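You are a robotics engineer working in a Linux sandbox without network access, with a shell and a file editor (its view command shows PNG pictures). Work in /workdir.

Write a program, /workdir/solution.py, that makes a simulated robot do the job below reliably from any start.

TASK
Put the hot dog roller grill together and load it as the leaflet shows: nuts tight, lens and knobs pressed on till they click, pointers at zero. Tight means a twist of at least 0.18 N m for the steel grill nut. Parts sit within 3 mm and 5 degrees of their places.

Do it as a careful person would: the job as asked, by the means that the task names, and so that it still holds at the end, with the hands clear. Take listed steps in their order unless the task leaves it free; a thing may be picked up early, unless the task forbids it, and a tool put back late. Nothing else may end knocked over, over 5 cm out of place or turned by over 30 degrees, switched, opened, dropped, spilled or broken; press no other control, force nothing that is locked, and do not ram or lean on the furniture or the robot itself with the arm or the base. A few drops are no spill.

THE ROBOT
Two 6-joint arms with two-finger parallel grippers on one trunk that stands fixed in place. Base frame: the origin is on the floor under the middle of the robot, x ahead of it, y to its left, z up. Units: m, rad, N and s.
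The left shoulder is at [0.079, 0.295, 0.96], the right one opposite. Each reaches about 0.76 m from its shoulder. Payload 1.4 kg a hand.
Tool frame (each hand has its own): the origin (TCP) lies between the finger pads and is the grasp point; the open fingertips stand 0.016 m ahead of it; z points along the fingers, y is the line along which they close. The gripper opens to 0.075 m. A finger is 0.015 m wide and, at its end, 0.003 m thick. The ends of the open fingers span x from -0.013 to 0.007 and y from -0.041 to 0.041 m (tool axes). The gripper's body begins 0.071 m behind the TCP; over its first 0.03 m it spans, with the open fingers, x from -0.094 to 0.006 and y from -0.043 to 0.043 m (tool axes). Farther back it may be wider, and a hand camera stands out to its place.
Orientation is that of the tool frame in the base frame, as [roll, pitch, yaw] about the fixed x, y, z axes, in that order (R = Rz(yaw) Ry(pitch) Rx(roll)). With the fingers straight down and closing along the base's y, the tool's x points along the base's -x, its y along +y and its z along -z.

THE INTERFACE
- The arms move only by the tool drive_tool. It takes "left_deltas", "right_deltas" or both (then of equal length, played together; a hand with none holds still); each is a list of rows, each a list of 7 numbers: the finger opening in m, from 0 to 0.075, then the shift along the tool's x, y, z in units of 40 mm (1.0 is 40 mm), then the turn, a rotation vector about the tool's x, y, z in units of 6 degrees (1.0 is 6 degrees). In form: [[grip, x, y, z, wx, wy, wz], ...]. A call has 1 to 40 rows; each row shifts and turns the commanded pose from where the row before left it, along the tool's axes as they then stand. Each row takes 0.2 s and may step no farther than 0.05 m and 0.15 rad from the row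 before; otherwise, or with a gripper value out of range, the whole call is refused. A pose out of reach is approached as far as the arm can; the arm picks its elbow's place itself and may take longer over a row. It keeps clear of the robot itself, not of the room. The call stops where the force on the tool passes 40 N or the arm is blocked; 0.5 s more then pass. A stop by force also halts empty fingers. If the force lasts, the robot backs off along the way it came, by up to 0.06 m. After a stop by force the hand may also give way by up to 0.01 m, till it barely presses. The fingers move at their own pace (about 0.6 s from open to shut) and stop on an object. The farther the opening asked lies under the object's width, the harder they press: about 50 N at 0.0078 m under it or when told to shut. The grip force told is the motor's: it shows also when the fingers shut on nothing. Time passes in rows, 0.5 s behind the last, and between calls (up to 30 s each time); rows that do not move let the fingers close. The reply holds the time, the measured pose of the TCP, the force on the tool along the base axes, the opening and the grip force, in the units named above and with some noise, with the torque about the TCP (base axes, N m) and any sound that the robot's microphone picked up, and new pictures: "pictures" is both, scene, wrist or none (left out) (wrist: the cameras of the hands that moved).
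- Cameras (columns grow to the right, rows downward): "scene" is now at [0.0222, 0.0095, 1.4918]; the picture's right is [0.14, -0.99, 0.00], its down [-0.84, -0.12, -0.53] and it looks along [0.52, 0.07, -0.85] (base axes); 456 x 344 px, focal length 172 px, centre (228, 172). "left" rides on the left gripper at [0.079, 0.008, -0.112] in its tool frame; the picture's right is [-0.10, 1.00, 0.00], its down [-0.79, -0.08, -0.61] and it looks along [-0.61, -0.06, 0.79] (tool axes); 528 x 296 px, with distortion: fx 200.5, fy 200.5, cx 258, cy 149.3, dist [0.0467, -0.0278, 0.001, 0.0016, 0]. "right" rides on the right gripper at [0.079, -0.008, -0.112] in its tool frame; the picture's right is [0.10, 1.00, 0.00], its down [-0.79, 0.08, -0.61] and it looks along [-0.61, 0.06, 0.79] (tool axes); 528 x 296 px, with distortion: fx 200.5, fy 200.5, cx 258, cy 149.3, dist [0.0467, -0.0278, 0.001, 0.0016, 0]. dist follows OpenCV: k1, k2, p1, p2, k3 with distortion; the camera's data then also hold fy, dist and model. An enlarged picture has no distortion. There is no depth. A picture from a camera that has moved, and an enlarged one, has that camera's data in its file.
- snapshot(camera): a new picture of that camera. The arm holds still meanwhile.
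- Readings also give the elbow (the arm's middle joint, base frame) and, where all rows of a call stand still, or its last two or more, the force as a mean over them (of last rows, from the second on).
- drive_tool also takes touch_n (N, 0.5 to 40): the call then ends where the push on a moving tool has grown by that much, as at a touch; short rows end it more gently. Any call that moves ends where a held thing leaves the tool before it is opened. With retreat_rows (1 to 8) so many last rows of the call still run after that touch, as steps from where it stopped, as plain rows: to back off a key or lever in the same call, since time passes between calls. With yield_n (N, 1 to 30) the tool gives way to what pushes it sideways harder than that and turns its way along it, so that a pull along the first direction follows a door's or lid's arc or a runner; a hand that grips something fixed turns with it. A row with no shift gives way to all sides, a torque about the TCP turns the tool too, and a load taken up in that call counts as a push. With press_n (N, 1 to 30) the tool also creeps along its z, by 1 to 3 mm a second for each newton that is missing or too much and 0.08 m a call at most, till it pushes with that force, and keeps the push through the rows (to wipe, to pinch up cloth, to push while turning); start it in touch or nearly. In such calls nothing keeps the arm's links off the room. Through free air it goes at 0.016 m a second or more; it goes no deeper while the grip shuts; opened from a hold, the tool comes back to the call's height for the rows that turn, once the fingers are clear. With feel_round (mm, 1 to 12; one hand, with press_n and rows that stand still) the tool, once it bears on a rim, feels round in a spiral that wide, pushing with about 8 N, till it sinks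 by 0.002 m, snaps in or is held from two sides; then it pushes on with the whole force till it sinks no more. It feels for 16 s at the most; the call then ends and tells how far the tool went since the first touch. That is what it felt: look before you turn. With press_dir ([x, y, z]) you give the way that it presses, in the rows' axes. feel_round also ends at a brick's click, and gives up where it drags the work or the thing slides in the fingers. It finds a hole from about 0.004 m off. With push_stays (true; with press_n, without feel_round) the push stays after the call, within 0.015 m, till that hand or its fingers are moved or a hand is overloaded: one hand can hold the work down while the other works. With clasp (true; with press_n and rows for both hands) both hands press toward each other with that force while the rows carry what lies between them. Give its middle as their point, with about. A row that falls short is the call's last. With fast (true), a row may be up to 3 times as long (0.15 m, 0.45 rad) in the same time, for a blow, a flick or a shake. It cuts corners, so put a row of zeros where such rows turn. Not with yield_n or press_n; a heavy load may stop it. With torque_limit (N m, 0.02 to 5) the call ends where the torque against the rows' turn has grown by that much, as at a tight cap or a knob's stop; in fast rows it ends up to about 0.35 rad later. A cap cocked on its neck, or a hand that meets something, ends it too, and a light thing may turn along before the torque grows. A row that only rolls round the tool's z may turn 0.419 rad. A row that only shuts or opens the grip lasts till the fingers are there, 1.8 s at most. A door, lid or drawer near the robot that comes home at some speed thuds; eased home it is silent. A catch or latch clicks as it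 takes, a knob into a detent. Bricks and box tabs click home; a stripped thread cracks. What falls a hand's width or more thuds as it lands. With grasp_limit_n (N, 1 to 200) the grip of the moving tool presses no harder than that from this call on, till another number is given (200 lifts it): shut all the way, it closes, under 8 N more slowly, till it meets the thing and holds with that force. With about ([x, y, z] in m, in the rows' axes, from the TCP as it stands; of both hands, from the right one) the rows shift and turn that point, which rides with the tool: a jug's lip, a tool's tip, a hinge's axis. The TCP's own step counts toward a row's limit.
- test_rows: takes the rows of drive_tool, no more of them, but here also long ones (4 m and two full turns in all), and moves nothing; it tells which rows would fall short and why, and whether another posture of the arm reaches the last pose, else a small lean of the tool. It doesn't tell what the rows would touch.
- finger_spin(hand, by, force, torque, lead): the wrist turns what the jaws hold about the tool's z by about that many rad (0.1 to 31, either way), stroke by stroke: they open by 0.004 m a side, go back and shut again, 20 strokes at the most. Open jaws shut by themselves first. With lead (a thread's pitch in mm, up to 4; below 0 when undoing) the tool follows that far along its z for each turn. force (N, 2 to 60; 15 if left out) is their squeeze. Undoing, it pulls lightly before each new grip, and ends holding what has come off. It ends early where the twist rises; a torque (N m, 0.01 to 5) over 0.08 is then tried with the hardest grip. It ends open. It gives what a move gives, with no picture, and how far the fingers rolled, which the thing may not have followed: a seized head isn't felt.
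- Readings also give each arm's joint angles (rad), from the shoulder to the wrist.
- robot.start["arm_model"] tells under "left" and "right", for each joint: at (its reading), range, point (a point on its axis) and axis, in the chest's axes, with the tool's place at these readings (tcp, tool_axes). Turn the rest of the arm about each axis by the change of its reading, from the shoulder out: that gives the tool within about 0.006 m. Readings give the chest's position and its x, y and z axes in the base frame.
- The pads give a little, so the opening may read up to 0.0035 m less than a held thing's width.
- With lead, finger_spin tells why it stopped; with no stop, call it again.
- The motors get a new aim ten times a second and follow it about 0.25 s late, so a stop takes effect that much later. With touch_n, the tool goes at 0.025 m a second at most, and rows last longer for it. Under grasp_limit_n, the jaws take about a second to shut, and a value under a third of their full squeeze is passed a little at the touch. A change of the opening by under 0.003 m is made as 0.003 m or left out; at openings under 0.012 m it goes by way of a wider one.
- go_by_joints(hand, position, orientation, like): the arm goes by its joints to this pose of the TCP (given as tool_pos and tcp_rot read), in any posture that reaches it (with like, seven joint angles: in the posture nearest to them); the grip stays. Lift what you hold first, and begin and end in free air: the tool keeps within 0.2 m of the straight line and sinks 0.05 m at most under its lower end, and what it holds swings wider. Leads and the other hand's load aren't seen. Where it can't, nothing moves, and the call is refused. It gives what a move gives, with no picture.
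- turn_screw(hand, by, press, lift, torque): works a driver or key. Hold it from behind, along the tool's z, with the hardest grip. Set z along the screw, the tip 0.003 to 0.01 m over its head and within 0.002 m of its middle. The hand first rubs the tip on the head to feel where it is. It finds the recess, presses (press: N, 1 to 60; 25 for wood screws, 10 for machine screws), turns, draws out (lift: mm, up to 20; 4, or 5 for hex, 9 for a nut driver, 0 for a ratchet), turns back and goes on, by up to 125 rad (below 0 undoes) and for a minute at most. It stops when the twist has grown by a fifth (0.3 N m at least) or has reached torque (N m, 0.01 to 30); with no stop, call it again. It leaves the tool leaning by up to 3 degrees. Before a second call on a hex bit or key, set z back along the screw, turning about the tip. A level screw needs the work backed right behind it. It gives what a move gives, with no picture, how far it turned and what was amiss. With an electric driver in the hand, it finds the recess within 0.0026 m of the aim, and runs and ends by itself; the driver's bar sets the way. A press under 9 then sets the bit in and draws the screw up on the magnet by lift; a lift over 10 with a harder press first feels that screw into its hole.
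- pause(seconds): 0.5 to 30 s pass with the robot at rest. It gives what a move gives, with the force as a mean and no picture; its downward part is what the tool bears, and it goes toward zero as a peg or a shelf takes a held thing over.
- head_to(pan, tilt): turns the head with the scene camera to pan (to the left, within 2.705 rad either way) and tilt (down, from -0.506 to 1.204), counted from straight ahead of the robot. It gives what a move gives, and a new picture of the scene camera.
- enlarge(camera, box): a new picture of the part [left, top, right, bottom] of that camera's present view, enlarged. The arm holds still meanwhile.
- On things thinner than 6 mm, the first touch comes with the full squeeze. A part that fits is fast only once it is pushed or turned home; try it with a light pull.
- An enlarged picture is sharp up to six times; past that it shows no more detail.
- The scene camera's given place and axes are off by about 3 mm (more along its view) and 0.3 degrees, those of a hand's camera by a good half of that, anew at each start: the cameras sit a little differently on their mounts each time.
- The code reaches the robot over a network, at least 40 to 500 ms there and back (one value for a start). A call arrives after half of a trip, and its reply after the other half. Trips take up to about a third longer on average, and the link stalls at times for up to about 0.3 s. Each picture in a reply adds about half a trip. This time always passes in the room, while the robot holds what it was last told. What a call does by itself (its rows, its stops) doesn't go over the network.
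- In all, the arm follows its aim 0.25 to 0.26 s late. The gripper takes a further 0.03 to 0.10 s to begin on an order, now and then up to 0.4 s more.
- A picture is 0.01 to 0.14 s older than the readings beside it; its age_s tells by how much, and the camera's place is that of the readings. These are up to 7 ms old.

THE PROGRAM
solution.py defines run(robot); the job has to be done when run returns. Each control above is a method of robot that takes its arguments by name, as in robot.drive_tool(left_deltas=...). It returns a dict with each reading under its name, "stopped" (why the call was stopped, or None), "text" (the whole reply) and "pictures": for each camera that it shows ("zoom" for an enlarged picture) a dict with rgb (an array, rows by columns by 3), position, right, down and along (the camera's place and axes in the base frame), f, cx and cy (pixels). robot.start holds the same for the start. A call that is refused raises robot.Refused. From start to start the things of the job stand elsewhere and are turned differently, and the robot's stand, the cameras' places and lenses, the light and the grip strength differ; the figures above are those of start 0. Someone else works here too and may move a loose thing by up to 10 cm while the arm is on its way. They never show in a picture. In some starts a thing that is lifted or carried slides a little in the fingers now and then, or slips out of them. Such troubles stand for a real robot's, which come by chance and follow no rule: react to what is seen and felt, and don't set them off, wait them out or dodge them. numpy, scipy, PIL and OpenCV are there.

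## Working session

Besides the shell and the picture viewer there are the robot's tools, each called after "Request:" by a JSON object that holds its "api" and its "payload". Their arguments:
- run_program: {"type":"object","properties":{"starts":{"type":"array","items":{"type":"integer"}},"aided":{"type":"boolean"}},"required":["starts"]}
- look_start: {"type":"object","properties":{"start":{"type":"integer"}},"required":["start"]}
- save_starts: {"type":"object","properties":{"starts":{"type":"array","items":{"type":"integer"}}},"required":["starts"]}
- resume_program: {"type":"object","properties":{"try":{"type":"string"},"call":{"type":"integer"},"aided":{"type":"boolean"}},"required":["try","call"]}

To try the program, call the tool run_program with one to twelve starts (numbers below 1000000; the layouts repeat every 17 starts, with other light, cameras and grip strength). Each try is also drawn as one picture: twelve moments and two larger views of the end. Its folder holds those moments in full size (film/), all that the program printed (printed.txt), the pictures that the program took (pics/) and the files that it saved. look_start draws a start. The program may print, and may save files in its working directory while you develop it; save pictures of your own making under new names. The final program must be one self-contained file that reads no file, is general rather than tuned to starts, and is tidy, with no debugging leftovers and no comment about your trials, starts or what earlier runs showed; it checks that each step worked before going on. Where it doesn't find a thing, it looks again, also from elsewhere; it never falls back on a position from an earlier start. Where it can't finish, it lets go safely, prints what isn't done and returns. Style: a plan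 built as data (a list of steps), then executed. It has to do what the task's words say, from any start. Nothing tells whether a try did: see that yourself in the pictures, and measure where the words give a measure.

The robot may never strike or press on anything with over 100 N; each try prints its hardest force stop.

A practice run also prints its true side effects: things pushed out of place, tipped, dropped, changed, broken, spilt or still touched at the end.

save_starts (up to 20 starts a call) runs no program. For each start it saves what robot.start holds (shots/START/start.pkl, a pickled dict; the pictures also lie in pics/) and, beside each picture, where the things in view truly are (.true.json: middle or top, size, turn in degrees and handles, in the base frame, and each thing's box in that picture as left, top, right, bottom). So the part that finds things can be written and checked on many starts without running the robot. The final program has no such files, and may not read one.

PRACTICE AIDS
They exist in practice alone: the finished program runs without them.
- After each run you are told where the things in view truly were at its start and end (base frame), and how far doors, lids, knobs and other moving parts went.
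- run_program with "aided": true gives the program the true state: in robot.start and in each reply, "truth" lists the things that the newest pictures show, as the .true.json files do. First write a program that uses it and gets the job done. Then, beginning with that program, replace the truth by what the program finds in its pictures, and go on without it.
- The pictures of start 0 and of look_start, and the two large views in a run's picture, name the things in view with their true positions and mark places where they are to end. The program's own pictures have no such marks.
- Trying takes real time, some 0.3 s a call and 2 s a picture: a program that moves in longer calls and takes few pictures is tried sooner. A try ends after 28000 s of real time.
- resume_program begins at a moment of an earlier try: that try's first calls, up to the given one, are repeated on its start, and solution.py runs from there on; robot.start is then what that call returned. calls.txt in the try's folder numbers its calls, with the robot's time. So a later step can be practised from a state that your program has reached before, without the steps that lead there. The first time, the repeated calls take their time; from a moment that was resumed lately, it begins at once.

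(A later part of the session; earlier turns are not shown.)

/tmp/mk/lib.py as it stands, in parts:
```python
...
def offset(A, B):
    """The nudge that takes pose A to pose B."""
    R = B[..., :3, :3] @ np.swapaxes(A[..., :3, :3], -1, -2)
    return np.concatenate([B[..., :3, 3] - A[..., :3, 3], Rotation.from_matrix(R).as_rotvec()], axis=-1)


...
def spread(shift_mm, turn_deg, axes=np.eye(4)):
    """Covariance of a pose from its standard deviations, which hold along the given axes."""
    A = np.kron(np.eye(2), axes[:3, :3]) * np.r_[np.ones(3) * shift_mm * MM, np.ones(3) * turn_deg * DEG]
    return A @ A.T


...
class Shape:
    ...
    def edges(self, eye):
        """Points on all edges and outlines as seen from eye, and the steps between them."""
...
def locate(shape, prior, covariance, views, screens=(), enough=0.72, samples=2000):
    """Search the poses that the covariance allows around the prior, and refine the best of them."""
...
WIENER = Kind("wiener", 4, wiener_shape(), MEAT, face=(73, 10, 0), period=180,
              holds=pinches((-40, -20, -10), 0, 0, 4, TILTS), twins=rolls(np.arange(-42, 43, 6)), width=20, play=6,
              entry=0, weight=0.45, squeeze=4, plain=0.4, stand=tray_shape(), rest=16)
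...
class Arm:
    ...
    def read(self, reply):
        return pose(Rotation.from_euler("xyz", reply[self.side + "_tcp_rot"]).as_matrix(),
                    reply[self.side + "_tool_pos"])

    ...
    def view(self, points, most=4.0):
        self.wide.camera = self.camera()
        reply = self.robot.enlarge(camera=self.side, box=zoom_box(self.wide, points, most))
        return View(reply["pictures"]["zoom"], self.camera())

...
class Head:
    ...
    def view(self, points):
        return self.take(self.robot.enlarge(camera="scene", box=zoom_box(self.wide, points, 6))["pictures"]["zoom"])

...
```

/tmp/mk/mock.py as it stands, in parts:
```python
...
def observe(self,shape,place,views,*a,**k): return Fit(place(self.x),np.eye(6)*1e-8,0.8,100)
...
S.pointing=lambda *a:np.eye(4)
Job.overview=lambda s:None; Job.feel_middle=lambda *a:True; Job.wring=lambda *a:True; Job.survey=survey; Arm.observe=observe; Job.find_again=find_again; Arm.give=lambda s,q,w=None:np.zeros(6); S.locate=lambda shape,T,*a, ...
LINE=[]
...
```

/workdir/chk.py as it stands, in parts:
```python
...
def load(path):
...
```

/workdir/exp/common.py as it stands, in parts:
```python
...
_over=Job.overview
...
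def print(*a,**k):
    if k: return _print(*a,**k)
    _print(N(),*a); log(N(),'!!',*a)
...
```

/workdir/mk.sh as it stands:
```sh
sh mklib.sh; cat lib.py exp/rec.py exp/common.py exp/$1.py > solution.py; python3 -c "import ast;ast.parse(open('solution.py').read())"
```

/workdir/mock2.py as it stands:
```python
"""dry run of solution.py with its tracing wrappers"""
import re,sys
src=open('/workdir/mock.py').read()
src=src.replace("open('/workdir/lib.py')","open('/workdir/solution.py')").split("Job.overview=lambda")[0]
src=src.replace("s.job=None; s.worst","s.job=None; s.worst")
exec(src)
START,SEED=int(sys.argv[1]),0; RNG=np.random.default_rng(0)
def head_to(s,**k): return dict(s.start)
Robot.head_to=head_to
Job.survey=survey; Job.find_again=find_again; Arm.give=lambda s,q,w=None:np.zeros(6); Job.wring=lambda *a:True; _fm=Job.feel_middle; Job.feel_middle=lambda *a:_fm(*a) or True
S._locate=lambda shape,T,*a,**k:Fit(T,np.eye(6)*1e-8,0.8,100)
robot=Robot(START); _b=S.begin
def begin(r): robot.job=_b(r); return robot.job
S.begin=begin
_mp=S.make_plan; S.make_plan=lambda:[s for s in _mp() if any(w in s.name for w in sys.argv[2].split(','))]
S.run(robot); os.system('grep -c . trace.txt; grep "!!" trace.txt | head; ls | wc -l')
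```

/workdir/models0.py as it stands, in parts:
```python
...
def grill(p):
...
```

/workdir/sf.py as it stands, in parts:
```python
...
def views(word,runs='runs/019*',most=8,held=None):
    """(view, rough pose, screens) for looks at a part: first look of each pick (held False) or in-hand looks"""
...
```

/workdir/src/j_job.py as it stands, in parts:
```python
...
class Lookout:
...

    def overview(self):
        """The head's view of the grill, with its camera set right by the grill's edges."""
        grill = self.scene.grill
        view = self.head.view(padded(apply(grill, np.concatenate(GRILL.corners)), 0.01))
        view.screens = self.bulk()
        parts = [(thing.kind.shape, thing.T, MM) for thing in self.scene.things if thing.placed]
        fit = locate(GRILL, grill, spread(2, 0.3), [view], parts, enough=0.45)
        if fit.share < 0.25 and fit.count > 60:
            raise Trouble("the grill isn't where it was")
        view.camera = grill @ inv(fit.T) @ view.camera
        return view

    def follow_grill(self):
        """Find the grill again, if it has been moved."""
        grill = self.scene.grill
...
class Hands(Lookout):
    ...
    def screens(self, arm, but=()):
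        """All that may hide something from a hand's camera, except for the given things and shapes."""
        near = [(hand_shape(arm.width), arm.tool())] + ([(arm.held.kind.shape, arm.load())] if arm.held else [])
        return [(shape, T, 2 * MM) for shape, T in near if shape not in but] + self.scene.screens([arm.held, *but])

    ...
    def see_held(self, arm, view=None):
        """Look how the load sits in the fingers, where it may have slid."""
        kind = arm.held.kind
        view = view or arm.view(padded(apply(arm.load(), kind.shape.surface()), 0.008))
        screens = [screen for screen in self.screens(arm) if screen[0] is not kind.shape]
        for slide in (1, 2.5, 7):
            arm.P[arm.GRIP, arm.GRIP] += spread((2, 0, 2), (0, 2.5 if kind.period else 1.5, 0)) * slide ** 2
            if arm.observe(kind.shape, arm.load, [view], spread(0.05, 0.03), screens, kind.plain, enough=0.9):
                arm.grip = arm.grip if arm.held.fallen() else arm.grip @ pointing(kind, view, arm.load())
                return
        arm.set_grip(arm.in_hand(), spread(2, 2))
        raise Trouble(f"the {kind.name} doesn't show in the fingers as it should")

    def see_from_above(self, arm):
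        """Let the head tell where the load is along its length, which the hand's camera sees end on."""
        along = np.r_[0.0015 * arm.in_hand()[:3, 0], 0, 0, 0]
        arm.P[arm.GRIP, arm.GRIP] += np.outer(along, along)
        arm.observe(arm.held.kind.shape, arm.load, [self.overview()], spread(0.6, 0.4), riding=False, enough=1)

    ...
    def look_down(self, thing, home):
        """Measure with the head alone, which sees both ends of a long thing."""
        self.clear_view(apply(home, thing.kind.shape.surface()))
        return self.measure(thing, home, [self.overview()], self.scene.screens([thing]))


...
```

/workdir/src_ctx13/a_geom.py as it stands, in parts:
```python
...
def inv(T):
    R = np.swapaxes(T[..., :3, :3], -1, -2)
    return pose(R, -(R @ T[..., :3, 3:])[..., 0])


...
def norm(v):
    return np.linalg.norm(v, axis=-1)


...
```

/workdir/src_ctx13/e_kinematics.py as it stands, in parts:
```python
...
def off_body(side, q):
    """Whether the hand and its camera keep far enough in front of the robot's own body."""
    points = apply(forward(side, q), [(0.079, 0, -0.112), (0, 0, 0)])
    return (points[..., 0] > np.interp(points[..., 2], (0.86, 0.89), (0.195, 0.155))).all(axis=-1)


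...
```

View /workdir/v/a.png

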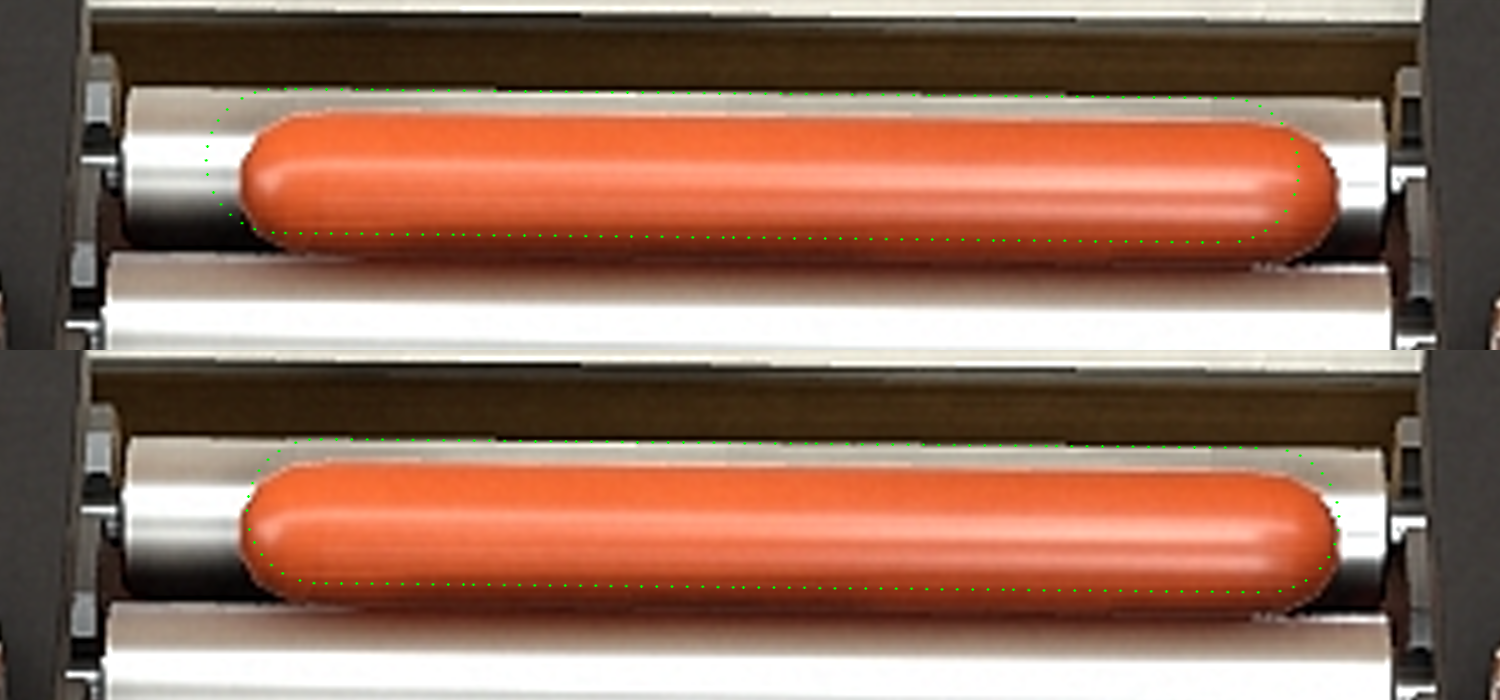

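```bash
cd /workdir; sed -n 1,165p src/d_vision.py; grep -n "0.195\|off_body" -r src_ctx12 src_ctx1* 2>/dev/null | head
```

```text
# ---------------------------------------------------------------- fitting shapes to pictures

def camera_pose(picture):
    axes = np.array([picture["right"], picture["down"], picture["along"]], float).T
    return pose(Rotation.from_matrix(axes).as_matrix(), picture["position"])


class View:
    """One picture without distortion, and the pose of its camera in the frame of the work.

    Screens are (shape, pose, margin) of whatever may hide things.
    """

    def __init__(self, picture, camera=None):
        self.camera = camera_pose(picture) if camera is None else camera
        self.f = picture["f"]
        self.centre = np.array([picture["cx"], picture["cy"]]) - 0.5
        self.rgb = np.ascontiguousarray(picture["rgb"][..., :3])
        if picture.get("dist") is not None:
            K = np.array([[self.f, 0, self.centre[0]], [0, self.f, self.centre[1]], [0, 0, 1]])
            size = self.rgb.shape[1::-1]
            maps = cv2.initUndistortRectifyMap(K, np.array(picture["dist"], float), None, K, size, cv2.CV_32FC1)
            self.rgb = cv2.remap(self.rgb, *maps, cv2.INTER_LINEAR, borderMode=cv2.BORDER_REPLICATE)
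        self.size = np.array(self.rgb.shape[1::-1])
        mix = np.array([[0.33, 0.5, 0.17], [0.6, -0.6, 0], [0.35, 0.35, -0.7]], np.float32)
        tone = 255 * (self.rgb.astype(np.float32) / 255) ** 0.8
        self.image = cv2.GaussianBlur(tone @ mix.T, (0, 0), 0.8)
        self.maps, self.screens = {}, []

    def project(self, points):
        c = apply(inv(self.camera), points)
        return c[..., :2] / np.maximum(c[..., 2:], 1e-3) * self.f + self.centre

    def rays(self, pixels):
        d = (np.asarray(pixels, float) - self.centre) / self.f
        return np.concatenate([d, np.ones_like(d[..., :1])], axis=-1) @ self.camera[:3, :3].T

    def at_height(self, pixels, z):
        d = self.rays(pixels)
        return self.camera[:3, 3] + d * ((z - self.camera[2, 3]) / d[..., 2:])

    def holds(self, pixels, margin=3):
        return np.all((pixels >= margin) & (pixels <= self.size - 1 - margin), axis=-1)

    def hidden(self, points, screens=()):
        """Which points lie behind the given screens or the view's own."""
        hidden = np.zeros(len(points), bool)
        for shape, T, margin in [*screens, *self.screens]:
            hidden[~hidden] = shape.hides(apply(inv(T), self.camera[:3, 3]), apply(inv(T), points[~hidden]), margin)
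        return hidden

    def sample(self, image, pixels):
        flat = pixels.reshape(len(pixels), -1, 2).astype(np.float32)
        out = cv2.remap(image, flat[..., 0], flat[..., 1], cv2.INTER_LINEAR, borderMode=cv2.BORDER_REPLICATE)
        return out.reshape(pixels.shape[:-1] + image.shape[2:])

    def edge_maps(self, reach):
        """For each of 12 directions, how clear an edge across it lies near each pixel (0 to 1)."""
        if None not in self.maps:
            gx, gy = (cv2.Sobel(self.image, cv2.CV_32F, i, 1 - i) / 8 for i in (1, 0))
            xx, xy, yy = (cv2.GaussianBlur((a * b).sum(axis=2), (0, 0), 1.0)
                          for a, b in ((gx, gx), (gx, gy), (gy, gy)))
            strength = np.sqrt(np.hypot(xx - yy, 2 * xy))
            angle = 0.5 * np.arctan2(2 * xy, xx - yy)
            crest = strength / (cv2.dilate(strength, np.ones((5, 5), np.uint8)) + 0.3)
            clear = crest ** 2 * strength ** 2 / (strength ** 2 + 6.0)
            self.maps[None] = [clear * np.cos(angle - k * np.pi / 12) ** 16 for k in range(12)]
        if reach not in self.maps:
            disc = cv2.getStructuringElement(cv2.MORPH_ELLIPSE, (2 * reach + 1,) * 2)
            self.maps[reach] = np.array([cv2.GaussianBlur(cv2.dilate(m, disc), (0, 0), 0.5 + 0.6 * reach)
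                                         for m in self.maps[None]])
        return self.maps[reach]

    def normals(self, points, steps):
        pixels = self.project(points)
        along = self.project(points + steps) - pixels
        return pixels, unit(along[..., ::-1] * (1, -1)), norm(along)

    def visible(self, shape, T, screens=(), spacing=5.0):
        """Evenly spaced edge points of the shape at T that this picture shows, in the shape's frame."""
        eye = apply(inv(T), self.camera[:3, 3])
        points, steps = shape.edges(eye)
        pixels, _, length = self.normals(apply(T, points), steps @ T[:3, :3].T)
        ahead = apply(inv(self.camera) @ T, points)[:, 2] > 0.02
        run = np.cumsum(length * (self.holds(pixels) & ahead)) // spacing
        keep = np.flatnonzero(np.diff(run, prepend=0) > 0)
        keep = keep[~shape.hides(eye, points[keep], -0.15 * MM)]
        keep = keep[~self.hidden(apply(T, points[keep]), screens)]
        return points[keep], steps[keep]

    def nearest_edges(self, pixels, normals, reach):
        """Along each normal: how far off the likeliest edge lies, and how clear it is (0 to 1)."""
        n = int(np.ceil(reach)) + 2
        s = np.arange(-n, n + 1.0)
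        tangents = normals[:, ::-1] * (1, -1)
        patch = self.sample(self.image, pixels[:, None, None] + s[:, None, None] * normals[:, None, None]
                            + np.array([-1.5, 0, 1.5])[:, None] * tangents[:, None, None])
        profile = patch.mean(axis=2)
        slope = norm(profile[:, 2:] - profile[:, :-2]) / 2
        askew = norm(patch[:, 2:-2, 2] - patch[:, 2:-2, 0]) / 3
        before, here, after = slope[:, :-2], slope[:, 1:-1], slope[:, 2:]
        clear = here ** 2 / (here ** 2 + 6.0) * (here >= before) * (here > after) * (askew < 0.6 * here)
        place = s[2:-2] + 0.5 * (after - before) / np.maximum(2 * here - before - after, 1e-6) * (clear > 0)
        best = np.argmax(clear * here ** 0.3 * np.exp(-2 * (place / reach) ** 2), axis=1)
        rows = np.arange(len(pixels))
        return place[rows, best], clear[rows, best] * self.holds(pixels)


class Fit:
    """A pose found in pictures, its covariance, and the share of its edges that the pictures bear out."""

    def __init__(self, T, covariance, share, count):
        self.T, self.covariance, self.share, self.count = T, covariance, share, count


def rate_poses(shape, poses, views, screens=(), reach=2, spacing=8.0, like=None):
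    """How well the edges of the shape meet the pictures' edges at each of many like poses."""
    total, count = np.zeros(len(poses)), 0
    for view in views:
        points, steps = view.visible(shape, poses[len(poses) // 2] if like is None else like, screens, spacing)
        if not len(points):
            continue
        maps = view.edge_maps(reach)
        for i in range(0, len(poses), 2000):
            turns = poses[i:i + 2000, :3, :3].transpose(0, 2, 1)
            pixels, normals, _ = view.normals(points @ turns + poses[i:i + 2000, None, :3, 3], steps @ turns)
            k = np.rint(np.arctan2(normals[..., 1], normals[..., 0]) * 12 / np.pi).astype(int) % 12
            u, v = np.clip(np.rint(pixels), 0, view.size - 1).astype(int).transpose(2, 0, 1)
            total[i:i + 2000] += np.where(view.holds(pixels), maps[k, v, u], 0.2).sum(axis=1)
        count += len(points)
    return total / max(count, 1)


def refine(shape, T, views, prior, covariance, screens=(), reaches=(8, 6, 4, 3, 2.5, 2, 2), spacing=5.0):
    """Pull the shape's edges onto the pictures' edges, from T on, held near the prior pose."""
    weight_of_prior = np.linalg.inv(covariance)
    for i, reach in enumerate(reaches):
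        if i % 3 == 0:
            seen = [view.visible(shape, T, screens, spacing) for view in views]
        rows, errors, clears = [np.zeros((0, 6))], [np.zeros(0)], [np.zeros(0)]
        for view, (points, steps) in zip(views, seen):
            if len(points):
                world = apply(T, points)
                pixels, normals, _ = view.normals(world, steps @ T[:3, :3].T)
                error, clear = view.nearest_edges(pixels, normals, reach)
                rows.append(pixel_rates(view, world, pixels, normals, T[:3, 3]))
                errors.append(error)
                clears.append(clear)
        J, error, clear = np.concatenate(rows), np.concatenate(errors), np.concatenate(clears)
        away, d = offset(prior, T), np.zeros(6)
        for _ in range(4):
            left = error - J @ d
            w = clear / (1 + (left / (0.35 * reach)) ** 2) ** 2 / (0.6 * reach) ** 2
            information = J.T @ (J * w[:, None]) + weight_of_prior
            d = np.linalg.solve(information, J.T @ (w * error) - weight_of_prior @ away)
        T = nudged(T, d)
    share = np.mean(clear * np.exp(-(left / 1.2) ** 2)) if len(error) else 0.0
    return Fit(T, np.linalg.inv(information), share, len(error))


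def pixel_rates(view, points, pixels, normals, centre):
    """How each pixel moves along its normal as the points are nudged about centre."""
    R = view.camera[:3, :3]
    depth = (points - view.camera[:3, 3]) @ R[:, 2]
    pull = np.c_[normals * view.f, -((pixels - view.centre) * normals).sum(axis=1)] / depth[:, None] @ R.T
src_ctx12/i_scene.py:146:    rows = rows[off_body(arm.side, q[rows])]
src_ctx12/e_kinematics.py:53:def off_body(side, q):
src_ctx12/e_kinematics.py:56:    return (points[..., 0] > np.interp(points[..., 2], (0.86, 0.89), (0.195, 0.155))).all(axis=-1)
src_ctx12/j_job.py:126:        able = (room > 0.01) & off_body(arm.side, q) & (self.scene.clearance(arm, q, 0.075, 0.05) > 0.045)
src_ctx12/i_scene.py:146:    rows = rows[off_body(arm.side, q[rows])]
src_ctx12/e_kinematics.py:53:def off_body(side, q):
src_ctx12/e_kinematics.py:56:    return (points[..., 0] > np.interp(points[..., 2], (0.86, 0.89), (0.195, 0.155))).all(axis=-1)
src_ctx12/j_job.py:126:        able = (room > 0.01) & off_body(arm.side, q) & (self.scene.clearance(arm, q, 0.075, 0.05) > 0.045)
src_ctx13/i_scene.py:150:    rows = rows[off_body(arm.side, q[rows])]
src_ctx13/e_kinematics.py:53:def off_body(side, q):
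```

```bash
cd /workdir; cat > t2.py <<'E'
from chk import *
import copy
for f in sorted(glob.glob('runs/0[23]*/chk_*.pkl')):
    if pickle.load(open(f,'rb'))[0]!='wiener': continue
    c=load(f); goal=c.prior; kind=c.kind
    if len(c.views)>1: continue
    seated = spread((1.5, 1.5, 0.7), (0.7, 0.7, 1.5))+spread((2.5, 0, 0), 0, goal); o=f[5:-4]; G=c.grill[:3,:3]
    for w in (1,0):
        v=copy.copy(c.views[0]); v.maps={}; v.image=v.image*np.float32([w,1,1])
        for d in (seated,spread((12,12,5),5)):
            x=locate(kind.shape,goal,d,[v],c.screens,enough=1); o+=f' | {x.share:.2f} '+str((G.T@offset(goal,x.T)[:3]*1e3).round(1))
    print(o)
E
python3 t2.py
```

```text
021_start34/chk_0676 | 0.74 [ 2.2 -0.7  0.5] | 0.78 [ 1.2 -3.4  1.6] | 0.98 [-1.3 -1.5 -0.3] | 0.98 [-1.  -1.5 -0.7]
021_start34/chk_0696 | 0.95 [-0.8 -1.9 -0.1] | 0.95 [-1.5 -2.1  0.6] | 0.95 [-0.7 -2.  -0.2] | 0.95 [-0.5 -2.1 -0.4]
021_start34/chk_0714 | 0.92 [-1.2 -0.3 -0.2] | 0.94 [-2.1 -0.6  0.7] | 0.95 [-1.3 -0.4 -0.3] | 0.96 [-0.8 -0.4 -0.9]
021_start34/chk_0734 | 0.87 [-0.6 -1.3 -0.1] | 0.73 [-1.9 -1.6  1.3] | 0.93 [-0.7 -1.4 -0.1] | 0.93 [-0.8 -1.5  0. ]
021_start34/chk_0753 | 0.90 [-1.1 -1.5 -0.2] | 0.91 [-1.8 -2.   0.7] | 0.94 [-1.2 -1.6 -0.2] | 0.94 [-1.4 -1.7  0. ]
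021_start38/chk_0651 | 0.69 [ 2.1 -0.7  0.4] | 0.69 [ 2.3 -1.6  0.3] | 0.96 [-1.4 -0.9 -0.3] | 0.96 [-1.3 -0.9 -0.4]
021_start38/chk_0671 | 0.90 [-1.4 -1.8 -0.3] | 0.90 [-1.9 -1.8  0.2] | 0.95 [-1.5 -1.7 -0.4] | 0.95 [-0.8 -1.8 -1.2]
021_start38/chk_0695 | 0.93 [-0.6 -1.7 -0.1] | 0.95 [-1.3 -1.7  0.8] | 0.93 [-0.5 -1.6 -0.1] | 0.93 [-0.7 -1.7  0.2]
021_start38/chk_0718 | 0.91 [-1.1  0.4 -0.2] | 0.91 [-1.9  0.2  0.8] | 0.93 [-1.1  0.3 -0.2] | 0.93 [-1.   0.3 -0.4]
024_start49/chk_0829 | 0.92 [-1.3 -0.2 -0.2] | 0.91 [-1.4 -0.1 -0. ] | 0.94 [-1.3 -0.3 -0.2] | 0.94 [-1.3 -0.3 -0.1]
024_start49/chk_0849 | 0.89 [ 0.1 -0.1 -0. ] | 0.94 [-0.1  0.   0. ] | 0.72 [-0.1 -0.3 -0.1] | 0.85 [ 0.  -0.5 -0.4]
024_start49/chk_0870 | 0.89 [0.8 0.1 0.1] | 0.89 [0.7 0.2 0.2] | 0.68 [ 0.1  0.2 -0. ] | 0.80 [ 0.3 -0.  -0.6]
024_start49/chk_0889 | 0.91 [-0.5  0.6 -0.1] | 0.95 [-0.7  0.7 -0.2] | 0.73 [-0.6  0.6 -0.1] | 0.77 [-0.1  0.1 -1.2]
024_start52/chk_1048 | 0.94 [-1.2 -1.8 -0.2] | 0.93 [-1.4 -1.8 -0. ] | 0.95 [-1.2 -1.8 -0.2] | 0.95 [-1.3 -1.9 -0.1]
024_start52/chk_1078 | 0.67 [ 2.4 -0.1  0.5] | 0.67 [ 1.1 -0.4  2.1] | 0.95 [-1.5 -1.8 -0.3] | 0.95 [-1.5 -1.9 -0.3]
024_start52/chk_1148 | 0.90 [-1.  -2.1 -0.2] | 0.92 [-1.7 -2.4  0.6] | 0.93 [-0.7 -2.2 -0.2] | 0.93 [-0.4 -2.2 -0.6]
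024_start52/chk_1178 | 0.91 [-0.6 -1.6 -0.1] | 0.87 [-0.8 -1.8  0.1] | 0.92 [-0.7 -1.7 -0.1] | 0.92 [-0.2 -1.8 -0.8]
024_start52/chk_1206 | 0.90 [-1.  -1.1 -0.2] | 0.90 [-1.  -1.2 -0.3] | 0.93 [-1.1 -0.6 -0.2] | 0.93 [-1.2 -0.7 -0.1]
024_start52/chk_1227 | 0.89 [-0.5 -1.6 -0.1] | 0.92 [-1.5 -1.9  1.2] | 0.90 [-0.5 -1.7 -0.1] | 0.92 [-0.9 -1.8  0.4]
024_start52/chk_1247 | 0.90 [-1.4 -1.1 -0.2] | 0.94 [-2.3 -1.   1. ] | 0.93 [-1.4 -0.7 -0.2] | 0.94 [-1.7 -0.7  0.1]
024_start53/chk_1017 | 0.65 [ 2.2 -0.4  0.4] | 0.68 [ 3.8 -0.5 -1.2] | 0.90 [-0.1  0.5 -0. ] | 0.91 [ 0.1  0.4 -0.3]
024_start53/chk_1039 | 0.91 [-0.1  0.5 -0. ] | 0.91 [-0.2  0.5 -0. ] | 0.92 [-0.1  0.4 -0.1] | 0.92 [ 0.5  0.2 -0.8]
024_start53/chk_1066 | 0.81 [0.  1.6 0. ] | 0.82 [-0.3  1.7  0.4] | 0.71 [ 0.1  1.6 -0. ] | 0.73 [ 0.8  1.5 -0.8]
024_start53/chk_1103 | 0.88 [-0.3  1.8 -0.1] | 0.90 [-0.5  1.9  0.2] | 0.92 [-0.4  1.9 -0.1] | 0.92 [-0.4  1.9 -0.2]
024_start53/chk_1115 | 0.87 [-1.  -0.7 -0.1] | 0.87 [-1.3 -0.6  0.2] | 0.92 [-1.3 -0.7 -0.2] | 0.92 [-1.2 -0.7 -0.4]
024_start54/chk_0953 | 0.56 [ 2.2 -0.4  0.4] | 0.55 [ 2.9 -0.2 -0.3] | 0.95 [-1.5 -0.8 -0.4] | 0.97 [-0.6 -0.9 -1.4]
024_start54/chk_0992 | 0.93 [-1.4 -0.  -0.3] | 0.92 [-1.2  0.1 -0.6] | 0.94 [-1.5 -0.1 -0.3] | 0.95 [-0.5 -0.1 -1.4]
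024_start54/chk_1014 | 0.89 [-1.3 -2.  -0.2] | 0.89 [-1.6 -2.2  0. ] | 0.96 [-1.5 -2.1 -0.3] | 0.95 [-1.  -2.2 -0.9]
024_start54/chk_1040 | 0.91 [-1.1 -0.8 -0.2] | 0.93 [-1.7 -0.7  0.4] | 0.93 [-1.3 -0.6 -0.3] | 0.94 [-0.7 -0.7 -1. ]
024_start54/chk_1063 | 0.93 [-1.3 -1.6 -0.2] | 0.95 [-1.9 -1.6  0.5] | 0.95 [-1.4 -1.6 -0.3] | 0.95 [-1.1 -1.6 -0.7]
024_start54/chk_1069 | 0.93 [-1.3 -1.6 -0.2] | 0.95 [-1.9 -1.6  0.5] | 0.95 [-1.4 -1.6 -0.3] | 0.95 [-1.1 -1.7 -0.7]
031_start56/chk_0913 | 0.94 [-1.  -0.4 -0.1] | 0.94 [-1.1 -0.4 -0.1] | 0.92 [-1.  -0.6 -0.2] | 0.93 [-1.  -0.7 -0.3]
031_start56/chk_0932 | 0.87 [-0.3 -0.5 -0.1] | 0.90 [-0.  -0.7 -0.7] | 0.86 [-0.6 -0.7 -0.1] | 0.84 [-0.5 -1.  -0.4]
031_start56/chk_0953 | 0.84 [-0. -1.  0.] | 0.82 [ 0.1 -1.2 -0.2] | 0.82 [-0.7 -1.4 -0.1] | 0.80 [-0.6 -1.6 -0.4]
031_start56/chk_0973 | 0.74 [-0.3  0.8 -0. ] | 0.76 [-1.5  2.3  2. ] | 0.86 [-0.9  0.7 -0.2] | 0.94 [-0.9  0.7 -0.3]
031_start59/chk_0798 | 0.92 [-1.3 -0.9 -0.2] | 0.93 [-2.  -0.9  0.4] | 0.94 [-1.3 -0.8 -0.3] | 0.96 [-0.7 -0.8 -1. ]
031_start59/chk_0832 | 0.90 [-0.7 -0.6 -0.1] | 0.91 [-0.8 -0.7 -0. ] | 0.92 [-0.7 -0.8 -0.2] | 0.92 [-0.2 -0.8 -0.8]
031_start59/chk_0899 | 0.87 [-0.8 -0.9 -0.1] | 0.88 [-1.3 -1.1  0.5] | 0.92 [-1.  -0.8 -0.2] | 0.92 [-0.7 -0.8 -0.6]
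031_start59/chk_0919 | 0.86 [-1.  -3.5 -0.2] | 0.87 [-1.6 -3.9  0.6] | 0.91 [-1.2 -3.6 -0.2] | 0.92 [-1.6 -3.7  0.2]
031_start59/chk_0939 | 0.87 [-1.  -1.4 -0.2] | 0.88 [-1.8 -1.6  0.7] | 0.91 [-1.2 -1.4 -0.2] | 0.93 [-1.2 -1.4 -0.3]
031_start69/chk_0855 | 0.92 [-0.8 -1.2 -0.1] | 0.91 [-1.6 -1.3  0.6] | 0.93 [-0.8 -1.1 -0.2] | 0.93 [-0.6 -1.1 -0.4]
031_start69/chk_0895 | 0.91 [-1.3 -1.3 -0.2] | 0.93 [-1.7 -1.5  0.2] | 0.93 [-1.4 -1.5 -0.3] | 0.94 [-1.  -1.4 -0.8]
031_start69/chk_0930 | 0.90 [-0.6 -0.  -0.1] | 0.74 [-0.8  0.1  0.2] | 0.93 [-0.8  0.3 -0.1] | 0.93 [-1.2  0.3  0.3]
031_start69/chk_0960 | 0.89 [-1.1 -1.3 -0.1] | 0.92 [-2.3 -1.3  1.4] | 0.94 [-1.3 -1.1 -0.2] | 0.93 [-1.5 -1.2  0.1]
033_start72/chk_0872 | 0.80 [ 2.4 -1.   0.5] | 0.80 [ 2.8 -1.9  0.1] | 0.96 [-1.  -0.7 -0.2] | 0.96 [-0.8 -0.7 -0.5]
033_start72/chk_0920 | 0.94 [-1.1  0.5 -0.2] | 0.92 [-1.6  0.6  0.3] | 0.92 [-1.1  0.5 -0.3] | 0.93 [-0.1  0.5 -1.4]
033_start72/chk_0946 | 0.93 [-0.8 -1.1 -0.1] | 0.93 [-1.1 -1.   0.1] | 0.92 [-0.8 -0.9 -0.1] | 0.92 [-0.7 -1.  -0.2]
033_start72/chk_0973 | 0.88 [-1.2 -1.  -0.2] | 0.92 [-1.8 -1.2  0.5] | 0.93 [-1.4 -1.1 -0.2] | 0.93 [-1.4 -1.2 -0.2]
033_start73/chk_0612 | 0.94 [-0.6  1.7 -0.1] | 0.96 [-0.5  1.7 -0.2] | 0.91 [-0.6  1.5 -0.2] | 0.95 [-0.5  1.6 -0.4]
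033_start73/chk_0627 | 0.93 [-1.2  0.2 -0.2] | 0.93 [-1.2  0.3 -0.2] | 0.92 [-1.2  0.  -0.2] | 0.93 [-1.2  0.  -0.3]
033_start73/chk_0649 | 0.85 [-0.1  0.3 -0.1] | 0.88 [ 0.5  0.1 -1.2] | 0.78 [-0.4  0.2 -0.1] | 0.86 [-0.2 -0.  -0.4]
033_start73/chk_0690 | 0.79 [ 0.4 -0.   0. ] | 0.82 [ 1.3 -0.9 -1.5] | 0.63 [-0.3 -0.2 -0.1] | 0.80 [-0.1 -0.4 -0.4]
033_start73/chk_0711 | 0.85 [0.2 0.2 0.1] | 0.86 [-1.1  1.1  2.3] | 0.77 [-0.1  0.3 -0.1] | 0.92 [-0.3  0.2 -0.2]
033_start74/chk_0985 | 0.64 [1.9 0.1 0.4] | 0.65 [ 2.3 -5.4  0.1] | 0.97 [-1.8 -4.8 -0.4] | 0.97 [-1.7 -4.9 -0.5]
033_start74/chk_1015 | 0.94 [-1.5 -0.3 -0.3] | 0.95 [-2.6 -0.3  1. ] | 0.95 [-1.6 -0.2 -0.3] | 0.95 [-1.5 -0.2 -0.5]
033_start74/chk_1045 | 0.90 [-1.3 -1.4 -0.2] | 0.92 [-2.1 -1.7  0.7] | 0.95 [-1.4 -1.5 -0.2] | 0.94 [-1.8 -1.5  0.2]
033_start74/chk_1072 | 0.91 [-1.6 -1.  -0.2] | 0.91 [-3.  -1.2  1.5] | 0.94 [-1.6 -1.2 -0.3] | 0.95 [-2.1 -1.2  0.3]
```

```bash
cd /workdir; head -12 src/a_geom.py; cat > t1.py <<'E'
import sys; sys.path.insert(0,'/tmp'); from ed import sub
sub('d_vision.py','''    def project(self, points):
''','''    def by_colour(self):
        """Leave brightness out from now on, so that only changes of colour make edges."""
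        self.image[..., 0], self.maps = 0, {}

    def project(self, points):
''')
sub('j_job.py','''    def overview(self):
        """The head's view of the grill, with its camera set right by the grill's edges."""
''','''    def overview(self, kind=None):
        """The head's view of a kind of thing on the grill, with its camera set right by the grill's edges."""
''')
sub('j_job.py','''        view.camera = grill @ inv(fit.T) @ view.camera
        return view
''','''        view.camera = grill @ inv(fit.T) @ view.camera
        if kind is WIENER:
            view.by_colour()
        return view
''')
sub('j_job.py','''        arm.observe(arm.held.kind.shape, arm.load, [self.overview()], spread(0.6, 0.4), riding=False, enough=1)''','''        kind = arm.held.kind
        arm.observe(kind.shape, arm.load, [self.overview(kind)], spread(0.6, 0.4), riding=False, enough=1)''')
sub('j_job.py','''home, [self.overview()], self.scene.screens([thing]))''','''home, [self.overview(thing.kind)], self.scene.screens([thing]))''')
sub('e_kinematics.py','''    """Whether the hand and its camera keep far enough in front of the robot's own body."""''','''    """Whether the hand and its camera keep far enough from the robot's own body."""''')
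sub('e_kinematics.py','''    return (points[..., 0] > np.interp(points[..., 2], (0.86, 0.89), (0.195, 0.155))).all(axis=-1)''','''    gaps = norm((np.abs(points[..., :2]) - (0.09, 0.385)).clip(0))
    return (gaps > np.interp(points[..., 2], (0.86, 0.89), (0.105, 0.065))).all(axis=-1)''')
s=open('exp/common.py').read()
s=s.replace("def overview(self):\n    try: return _over(self)","def overview(self,*a):\n    try: return _over(self,*a)")
open('exp/common.py','w').write(s)
s=open('mock.py').read()
s=s.replace("Job.overview=lambda s:None;","Job.overview=lambda *a:None;")
open('mock.py','w').write(s)
E
python3 t1.py; ONLY=roller DX=-19 DQ=-4.3 sh pm.sh 2 5;  W=170 sh tr.sh 033_start74 $(grep "STEP left axle" runs/033_start74/trace.txt | cut -d' ' -f1 | tr -d '#') $(grep "STEP left nut" runs/033_start74/trace.txt | cut -d' ' -f1 | tr -d '#') | grep ">> p\|>> rel\|sight" | cut -c1-170
```

```text
"""Assemble the hot dog roller grill and load it.

The head camera finds the grill and its parts by fitting edge models to enlarged pictures. The hand
cameras correct the arms' own readings against the same models, and guide each grasp and each fit.
The job is the list of steps that make_plan returns; run works through it.
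"""
import itertools
from contextlib import contextmanager, suppress
from dataclasses import dataclass, field, replace

import cv2
import numpy as np
2 |pan |rol l2 l3 l3 l3 l3 |cov |nut |len |kno |gua |wie t 166 cpu 3
5 |pan |rol r2 r3 r3 r3 r3 |cov |nut |len |kno |gua |wie t 165 cpu 4
#238 >> pull axle cover left cost 1.0 tilt 40 push 0 [109.0 324.6 0.1] yaw 88.0 way [-58 2 -0] to [89.9 328.5 0.1] yaw 60.1
#251 << sight axle cover [84.7 329.3 0.1] yaw 65.6
#251 >> pick axle cover left cost 8.6 hold [-27 0 20] tilt 40 lean 0 [84.7 329.3 0.1] yaw 65.6
#287 >> pull axle cover left cost 49.3 tilt 60 push 4 [217.4 300.6 0.2] yaw 82.7 way [-47 16 0] to [195.6 307.2 0.2] yaw 53.9
#289 >> pull axle cover left cost 51.5 tilt 60 push 0 [221.4 300.2 0.2] yaw 83.0 way [28 4 -0] to [231.2 300.9 0.2] yaw 71.3
#311 << sight axle cover [227.7 298.4 0.2] yaw 71.8
#311 >> pull axle cover left cost 46.4 tilt 60 push 4 [227.7 298.4 0.2] yaw 71.8 way [-47 16 0] to [203.3 300.6 0.2] yaw 43.6
#313 >> pull axle cover left cost 51.9 tilt 65 push 4 [231.7 298.4 0.3] yaw 71.8 way [-49 -10 0] to [201.3 278.6 0.3] yaw 49.6
#330 << sight axle cover [187.1 286.9 0.2] yaw 65.8
#330 >> pull axle cover left cost 5.2 tilt 55 push 0 [187.1 286.9 0.2] yaw 65.8 way [-60 49 -0] to [163.3 322.0 0.1] yaw 28.6
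#347 << sight axle cover [145.4 331.8 0.2] yaw 42.9
#347 >> pick axle cover left cost 9.7 hold [-76 0 20] tilt 45 lean 0 [145.4 331.8 0.2] yaw 42.9
#435 >> pick nut left cost 2.5 hold [-8 0 23] tilt 35 lean 0 [-163.6 -116.5 -0.2] yaw 0.1
```

```bash
cd /workdir; sh mk.sh e13; python3 mock2.py 0 "roller 1,left nut,lens,left knob,wiener 1,drip"
```

```text
293
#2 !! [1, 4, 2, 5, 2, 2, 1, 1]
#212 !! END t 286 cpu 19
99
#2 [1, 4, 2, 5, 2, 2, 1, 1]
#212 END t 286 cpu 19
```

Request:
{"api": "run_program", "payload": {"starts": [78,79,81,82]}}

```text
start 78: the program ran to its end; ended at 1720 s after 1052 calls; force stops 0; side effects: none; picture: runs/034_start78/film.png
truly, at the start (base frame, m): roller grill middle [0.57, 0.015, 0.795], turned -90.0 degrees; black drip pan middle [0.734, -0.371, 0.748], turned 57.0 degrees; grill roller middle [0.49, 0.433, 0.76], turned -6.0 degrees; grill roller middle [0.484, 0.383, 0.76], turned -6.0 degrees; grill roller middle [0.479, 0.333, 0.76], turned -6.0 degrees; grill roller middle [0.473, 0.284, 0.76], turned -6.0 degrees; grill roller middle [0.468, 0.232, 0.76], turned -6.0 degrees; axle cover middle [0.701, 0.451, 0.746], turned -71.0 degrees; axle cover middle [0.7, 0.307, 0.746], turned -123.0 degrees; splash guard middle [0.478, -0.39, 0.782], turned -4.0 degrees; smoked wiener middle [0.485, -0.169, 0.756], turned -1.0 degrees; smoked wiener middle [0.484, -0.219, 0.756], turned -1.0 degrees; smoked wiener middle [0.483, -0.272, 0.756], turned -1.0 degrees; smoked wiener middle [0.483, -0.319, 0.756], turned -1.0 degrees; steel grill nut middle [0.363, 0.164, 0.749], turned -26.0 degrees; grill knob middle [0.43, 0.023, 0.751], turned -82.0 degrees
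truly, at the end (base frame, m): roller grill middle [0.569, 0.015, 0.795], turned -90.0 degrees; black drip pan middle [0.595, 0.015, 0.793], turned 90.0 degrees; grill roller middle [0.657, 0.016, 0.816], turned -90.0 degrees; grill roller middle [0.535, 0.015, 0.816], turned -90.0 degrees; grill roller middle [0.566, 0.015, 0.816], turned -90.0 degrees; grill roller middle [0.597, 0.016, 0.816], turned -90.0 degrees; grill roller middle [0.627, 0.015, 0.816], turned -90.0 degrees; axle cover middle [0.595, 0.127, 0.831], turned -89.0 degrees; axle cover middle [0.595, -0.097, 0.831], turned -90.0 degrees; splash guard middle [0.51, 0.014, 0.825], turned 90.0 degrees; smoked wiener middle [0.642, 0.013, 0.83], turned 90.0 degrees; smoked wiener middle [0.612, 0.014, 0.83], turned 90.0 degrees; smoked wiener middle [0.581, 0.014, 0.83], turned 90.0 degrees; smoked wiener middle [0.551, 0.015, 0.83], turned 90.0 degrees; steel grill nut middle [0.596, -0.097, 0.846], turned -87.0 degrees; grill knob middle [0.482, 0.07, 0.796], turned -87.0 degrees
#15 [1, 4, 2, 5, 2, 2, 1, 1]
#1052 END t 1720 cpu 100

start 79: the program ran to its end; ended at 2044 s after 984 calls; force stops 0; side effects: none; picture: runs/034_start79/film.png
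truly, at the start (base frame, m): roller grill middle [0.57, 0.015, 0.795], turned -90.0 degrees; black drip pan middle [0.689, -0.293, 0.748], turned -166.0 degrees; grill roller middle [0.481, 0.425, 0.76], turned 1.0 degrees; grill roller middle [0.482, 0.375, 0.76], turned 1.0 degrees; grill roller middle [0.483, 0.325, 0.76], turned 1.0 degrees; grill roller middle [0.484, 0.275, 0.76], turned 1.0 degrees; grill roller middle [0.486, 0.223, 0.76], turned 1.0 degrees; axle cover middle [0.634, 0.302, 0.746], turned 3.0 degrees; axle cover middle [0.711, 0.344, 0.746], turned 179.0 degrees; splash guard middle [0.483, -0.403, 0.782], turned 11.0 degrees; smoked wiener middle [0.465, -0.159, 0.756], turned -3.0 degrees; smoked wiener middle [0.462, -0.209, 0.756], turned -3.0 degrees; smoked wiener middle [0.459, -0.262, 0.756], turned -3.0 degrees; smoked wiener middle [0.456, -0.309, 0.756], turned -3.0 degrees; steel grill nut middle [0.408, 0.158, 0.749], turned 178.0 degrees; grill knob middle [0.387, 0.103, 0.751], turned -4.0 degrees
truly, at the end (base frame, m): roller grill middle [0.569, 0.015, 0.795], turned -90.0 degrees; black drip pan middle [0.594, 0.015, 0.793], turned -90.0 degrees; grill roller middle [0.657, 0.015, 0.816], turned -90.0 degrees; grill roller middle [0.535, 0.016, 0.816], turned -90.0 degrees; grill roller middle [0.625, 0.015, 0.816], turned -90.0 degrees; grill roller middle [0.596, 0.014, 0.816], turned -90.0 degrees; grill roller middle [0.566, 0.016, 0.816], turned -90.0 degrees; axle cover middle [0.595, 0.127, 0.831], turned 91.0 degrees; axle cover middle [0.596, -0.097, 0.831], turned 90.0 degrees; splash guard middle [0.51, 0.016, 0.825], turned 90.0 degrees; smoked wiener middle [0.641, 0.016, 0.829], turned -90.0 degrees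; smoked wiener middle [0.61, 0.014, 0.83], turned 90.0 degrees; smoked wiener middle [0.581, 0.014, 0.83], turned 90.0 degrees; smoked wiener middle [0.551, 0.014, 0.83], turned 90.0 degrees; steel grill nut middle [0.596, -0.097, 0.846], turned 106.0 degrees; grill knob middle [0.482, 0.07, 0.796], turned -90.0 degrees
#15 [1, 4, 2, 5, 2, 2, 1, 1]
#984 END t 2043 cpu 116

start 81: the program ran to its end; ended at 3843 s after 1989 calls; force stops 0; side effects: none; picture: runs/034_start81/film.png
truly, at the start (base frame, m): roller grill middle [0.562, 0.017, 0.795], turned -90.0 degrees; black drip pan middle [0.746, -0.313, 0.748], turned -32.0 degrees; grill roller middle [0.463, 0.388, 0.76], turned -1.0 degrees; grill roller middle [0.462, 0.338, 0.76], turned -1.0 degrees; grill roller middle [0.461, 0.288, 0.76], turned -1.0 degrees; grill roller middle [0.461, 0.238, 0.76], turned -1.0 degrees; grill roller middle [0.46, 0.186, 0.76], turned -1.0 degrees; axle cover middle [0.757, 0.389, 0.746], turned 5.0 degrees; axle cover middle [0.616, 0.275, 0.746], turned -6.0 degrees; splash guard middle [0.449, -0.403, 0.782], turned -2.0 degrees; smoked wiener middle [0.467, -0.172, 0.756], turned 0.0 degrees; smoked wiener middle [0.467, -0.222, 0.756], turned 0.0 degrees; smoked wiener middle [0.468, -0.275, 0.756], turned 0.0 degrees; smoked wiener middle [0.468, -0.322, 0.756], turned 0.0 degrees; steel grill nut middle [0.403, 0.126, 0.749], turned 2.0 degrees; grill knob middle [0.413, 0.018, 0.751], turned -39.0 degrees
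truly, at the end (base frame, m): roller grill middle [0.562, 0.017, 0.795], turned -90.0 degrees; black drip pan middle [0.587, 0.016, 0.793], turned 90.0 degrees; grill roller middle [0.559, 0.018, 0.816], turned -90.0 degrees; grill roller middle [0.589, 0.018, 0.816], turned -90.0 degrees; grill roller middle [0.619, 0.016, 0.816], turned -90.0 degrees; grill roller middle [0.529, 0.017, 0.816], turned -90.0 degrees; grill roller middle [0.649, 0.016, 0.816], turned -90.0 degrees; axle cover middle [0.587, -0.094, 0.831], turned -90.0 degrees; axle cover middle [0.588, 0.129, 0.831], turned 90.0 degrees; splash guard middle [0.443, -0.4, 0.782], turned -2.0 degrees; smoked wiener middle [0.467, -0.172, 0.756], turned 0.0 degrees; smoked wiener middle [0.467, -0.222, 0.756], turned 0.0 degrees; smoked wiener middle [0.468, -0.275, 0.756], turned 0.0 degrees; smoked wiener middle [0.468, -0.322, 0.756], turned 0.0 degrees; steel grill nut middle [0.51, -0.033, 0.797], turned -27.0 degrees; grill knob middle [0.474, -0.038, 0.796], turned -91.0 degrees
#15 [1, 4, 2, 5, 2, 2, 1, 1]
#32 drip pan: the drip pan doesn't show in the fingers as it should
#37 drip pan: the drip pan can't be brought to its place as it is held
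#81 drip pan: the drip pan doesn't show in the fingers as it should
#86 drip pan: the drip pan can't be brought to its place as it is held
#129 drip pan: the drip pan doesn't show in the fingers as it should
#134 drip pan: the drip pan can't be brought to its place as it is held
#176 drip pan: the drip pan isn't where it was
#580 right axle cover: the axle cover doesn't go into its place
#826 right nut: stopped in row 13 (right hand): the held thing left the tool; the commanded pose is now the measured one
#880 right nut: no nut is to be seen
#932 right nut: no nut is to be seen
#983 right nut: no nut is to be seen
#1035 right nut: no nut is to be seen
#1086 right nut: no nut is to be seen
#1137 right nut: no nut is to be seen
#1188 right nut: no nut is to be seen
#1189 GAVE UP right nut it went wrong too often
#1441 splash guard: the splash guard doesn't go into its place
#1508 splash guard: the splash guard doesn't go into its place
#1581 splash guard: the splash guard doesn't go into its place
#1641 splash guard: the splash guard doesn't go into its place
#1735 splash guard: the splash guard doesn't go into its place
#1814 splash guard: the splash guard doesn't go into its place
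#1899 splash guard: the splash guard doesn't go into its place
#1968 splash guard: the splash guard doesn't go into its place
#1985 GAVE UP splash guard it went wrong too often
#1989 END t 3842 cpu 599

start 82: the program ran to its end; ended at 1696 s after 1036 calls; force stops 0; side effects: none; picture: runs/034_start82/film.png
truly, at the start (base frame, m): roller grill middle [0.57, 0.015, 0.795], turned -90.0 degrees; black drip pan middle [0.702, -0.302, 0.748], turned -61.0 degrees; grill roller middle [0.493, 0.412, 0.76], turned 1.0 degrees; grill roller middle [0.495, 0.362, 0.76], turned 1.0 degrees; grill roller middle [0.496, 0.312, 0.76], turned 1.0 degrees; grill roller middle [0.497, 0.262, 0.76], turned 1.0 degrees; grill roller middle [0.498, 0.211, 0.76], turned 1.0 degrees; axle cover middle [0.645, 0.28, 0.746], turned 4.0 degrees; axle cover middle [0.72, 0.344, 0.746], turned -168.0 degrees; splash guard middle [0.491, -0.392, 0.782], turned 3.0 degrees; smoked wiener middle [0.468, -0.174, 0.756], turned 0.0 degrees; smoked wiener middle [0.468, -0.224, 0.756], turned 0.0 degrees; smoked wiener middle [0.468, -0.277, 0.756], turned 0.0 degrees; smoked wiener middle [0.468, -0.324, 0.756], turned 0.0 degrees; steel grill nut middle [0.427, 0.134, 0.749], turned -52.0 degrees; grill knob middle [0.419, 0.033, 0.751], turned -168.0 degrees
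truly, at the end (base frame, m): roller grill middle [0.569, 0.015, 0.795], turned -90.0 degrees; black drip pan middle [0.595, 0.014, 0.793], turned 90.0 degrees; grill roller middle [0.565, 0.015, 0.816], turned -90.0 degrees; grill roller middle [0.595, 0.015, 0.816], turned -90.0 degrees; grill roller middle [0.656, 0.015, 0.816], turned -90.0 degrees; grill roller middle [0.627, 0.015, 0.816], turned -90.0 degrees; grill roller middle [0.535, 0.015, 0.816], turned -90.0 degrees; axle cover middle [0.595, 0.127, 0.831], turned 91.0 degrees; axle cover middle [0.597, -0.098, 0.831], turned -90.0 degrees; splash guard middle [0.51, 0.016, 0.825], turned 90.0 degrees; smoked wiener middle [0.641, 0.014, 0.83], turned 90.0 degrees; smoked wiener middle [0.611, 0.014, 0.83], turned 90.0 degrees; smoked wiener middle [0.55, 0.014, 0.83], turned 90.0 degrees; smoked wiener middle [0.58, 0.014, 0.83], turned 90.0 degrees; steel grill nut middle [0.596, 0.127, 0.846], turned -111.0 degrees; grill knob middle [0.482, 0.07, 0.796], turned -90.0 degrees
#15 [1, 4, 2, 5, 2, 2, 1, 1]
#714 left knob: the fingers missed the knob
#1036 END t 1696 cpu 139
```

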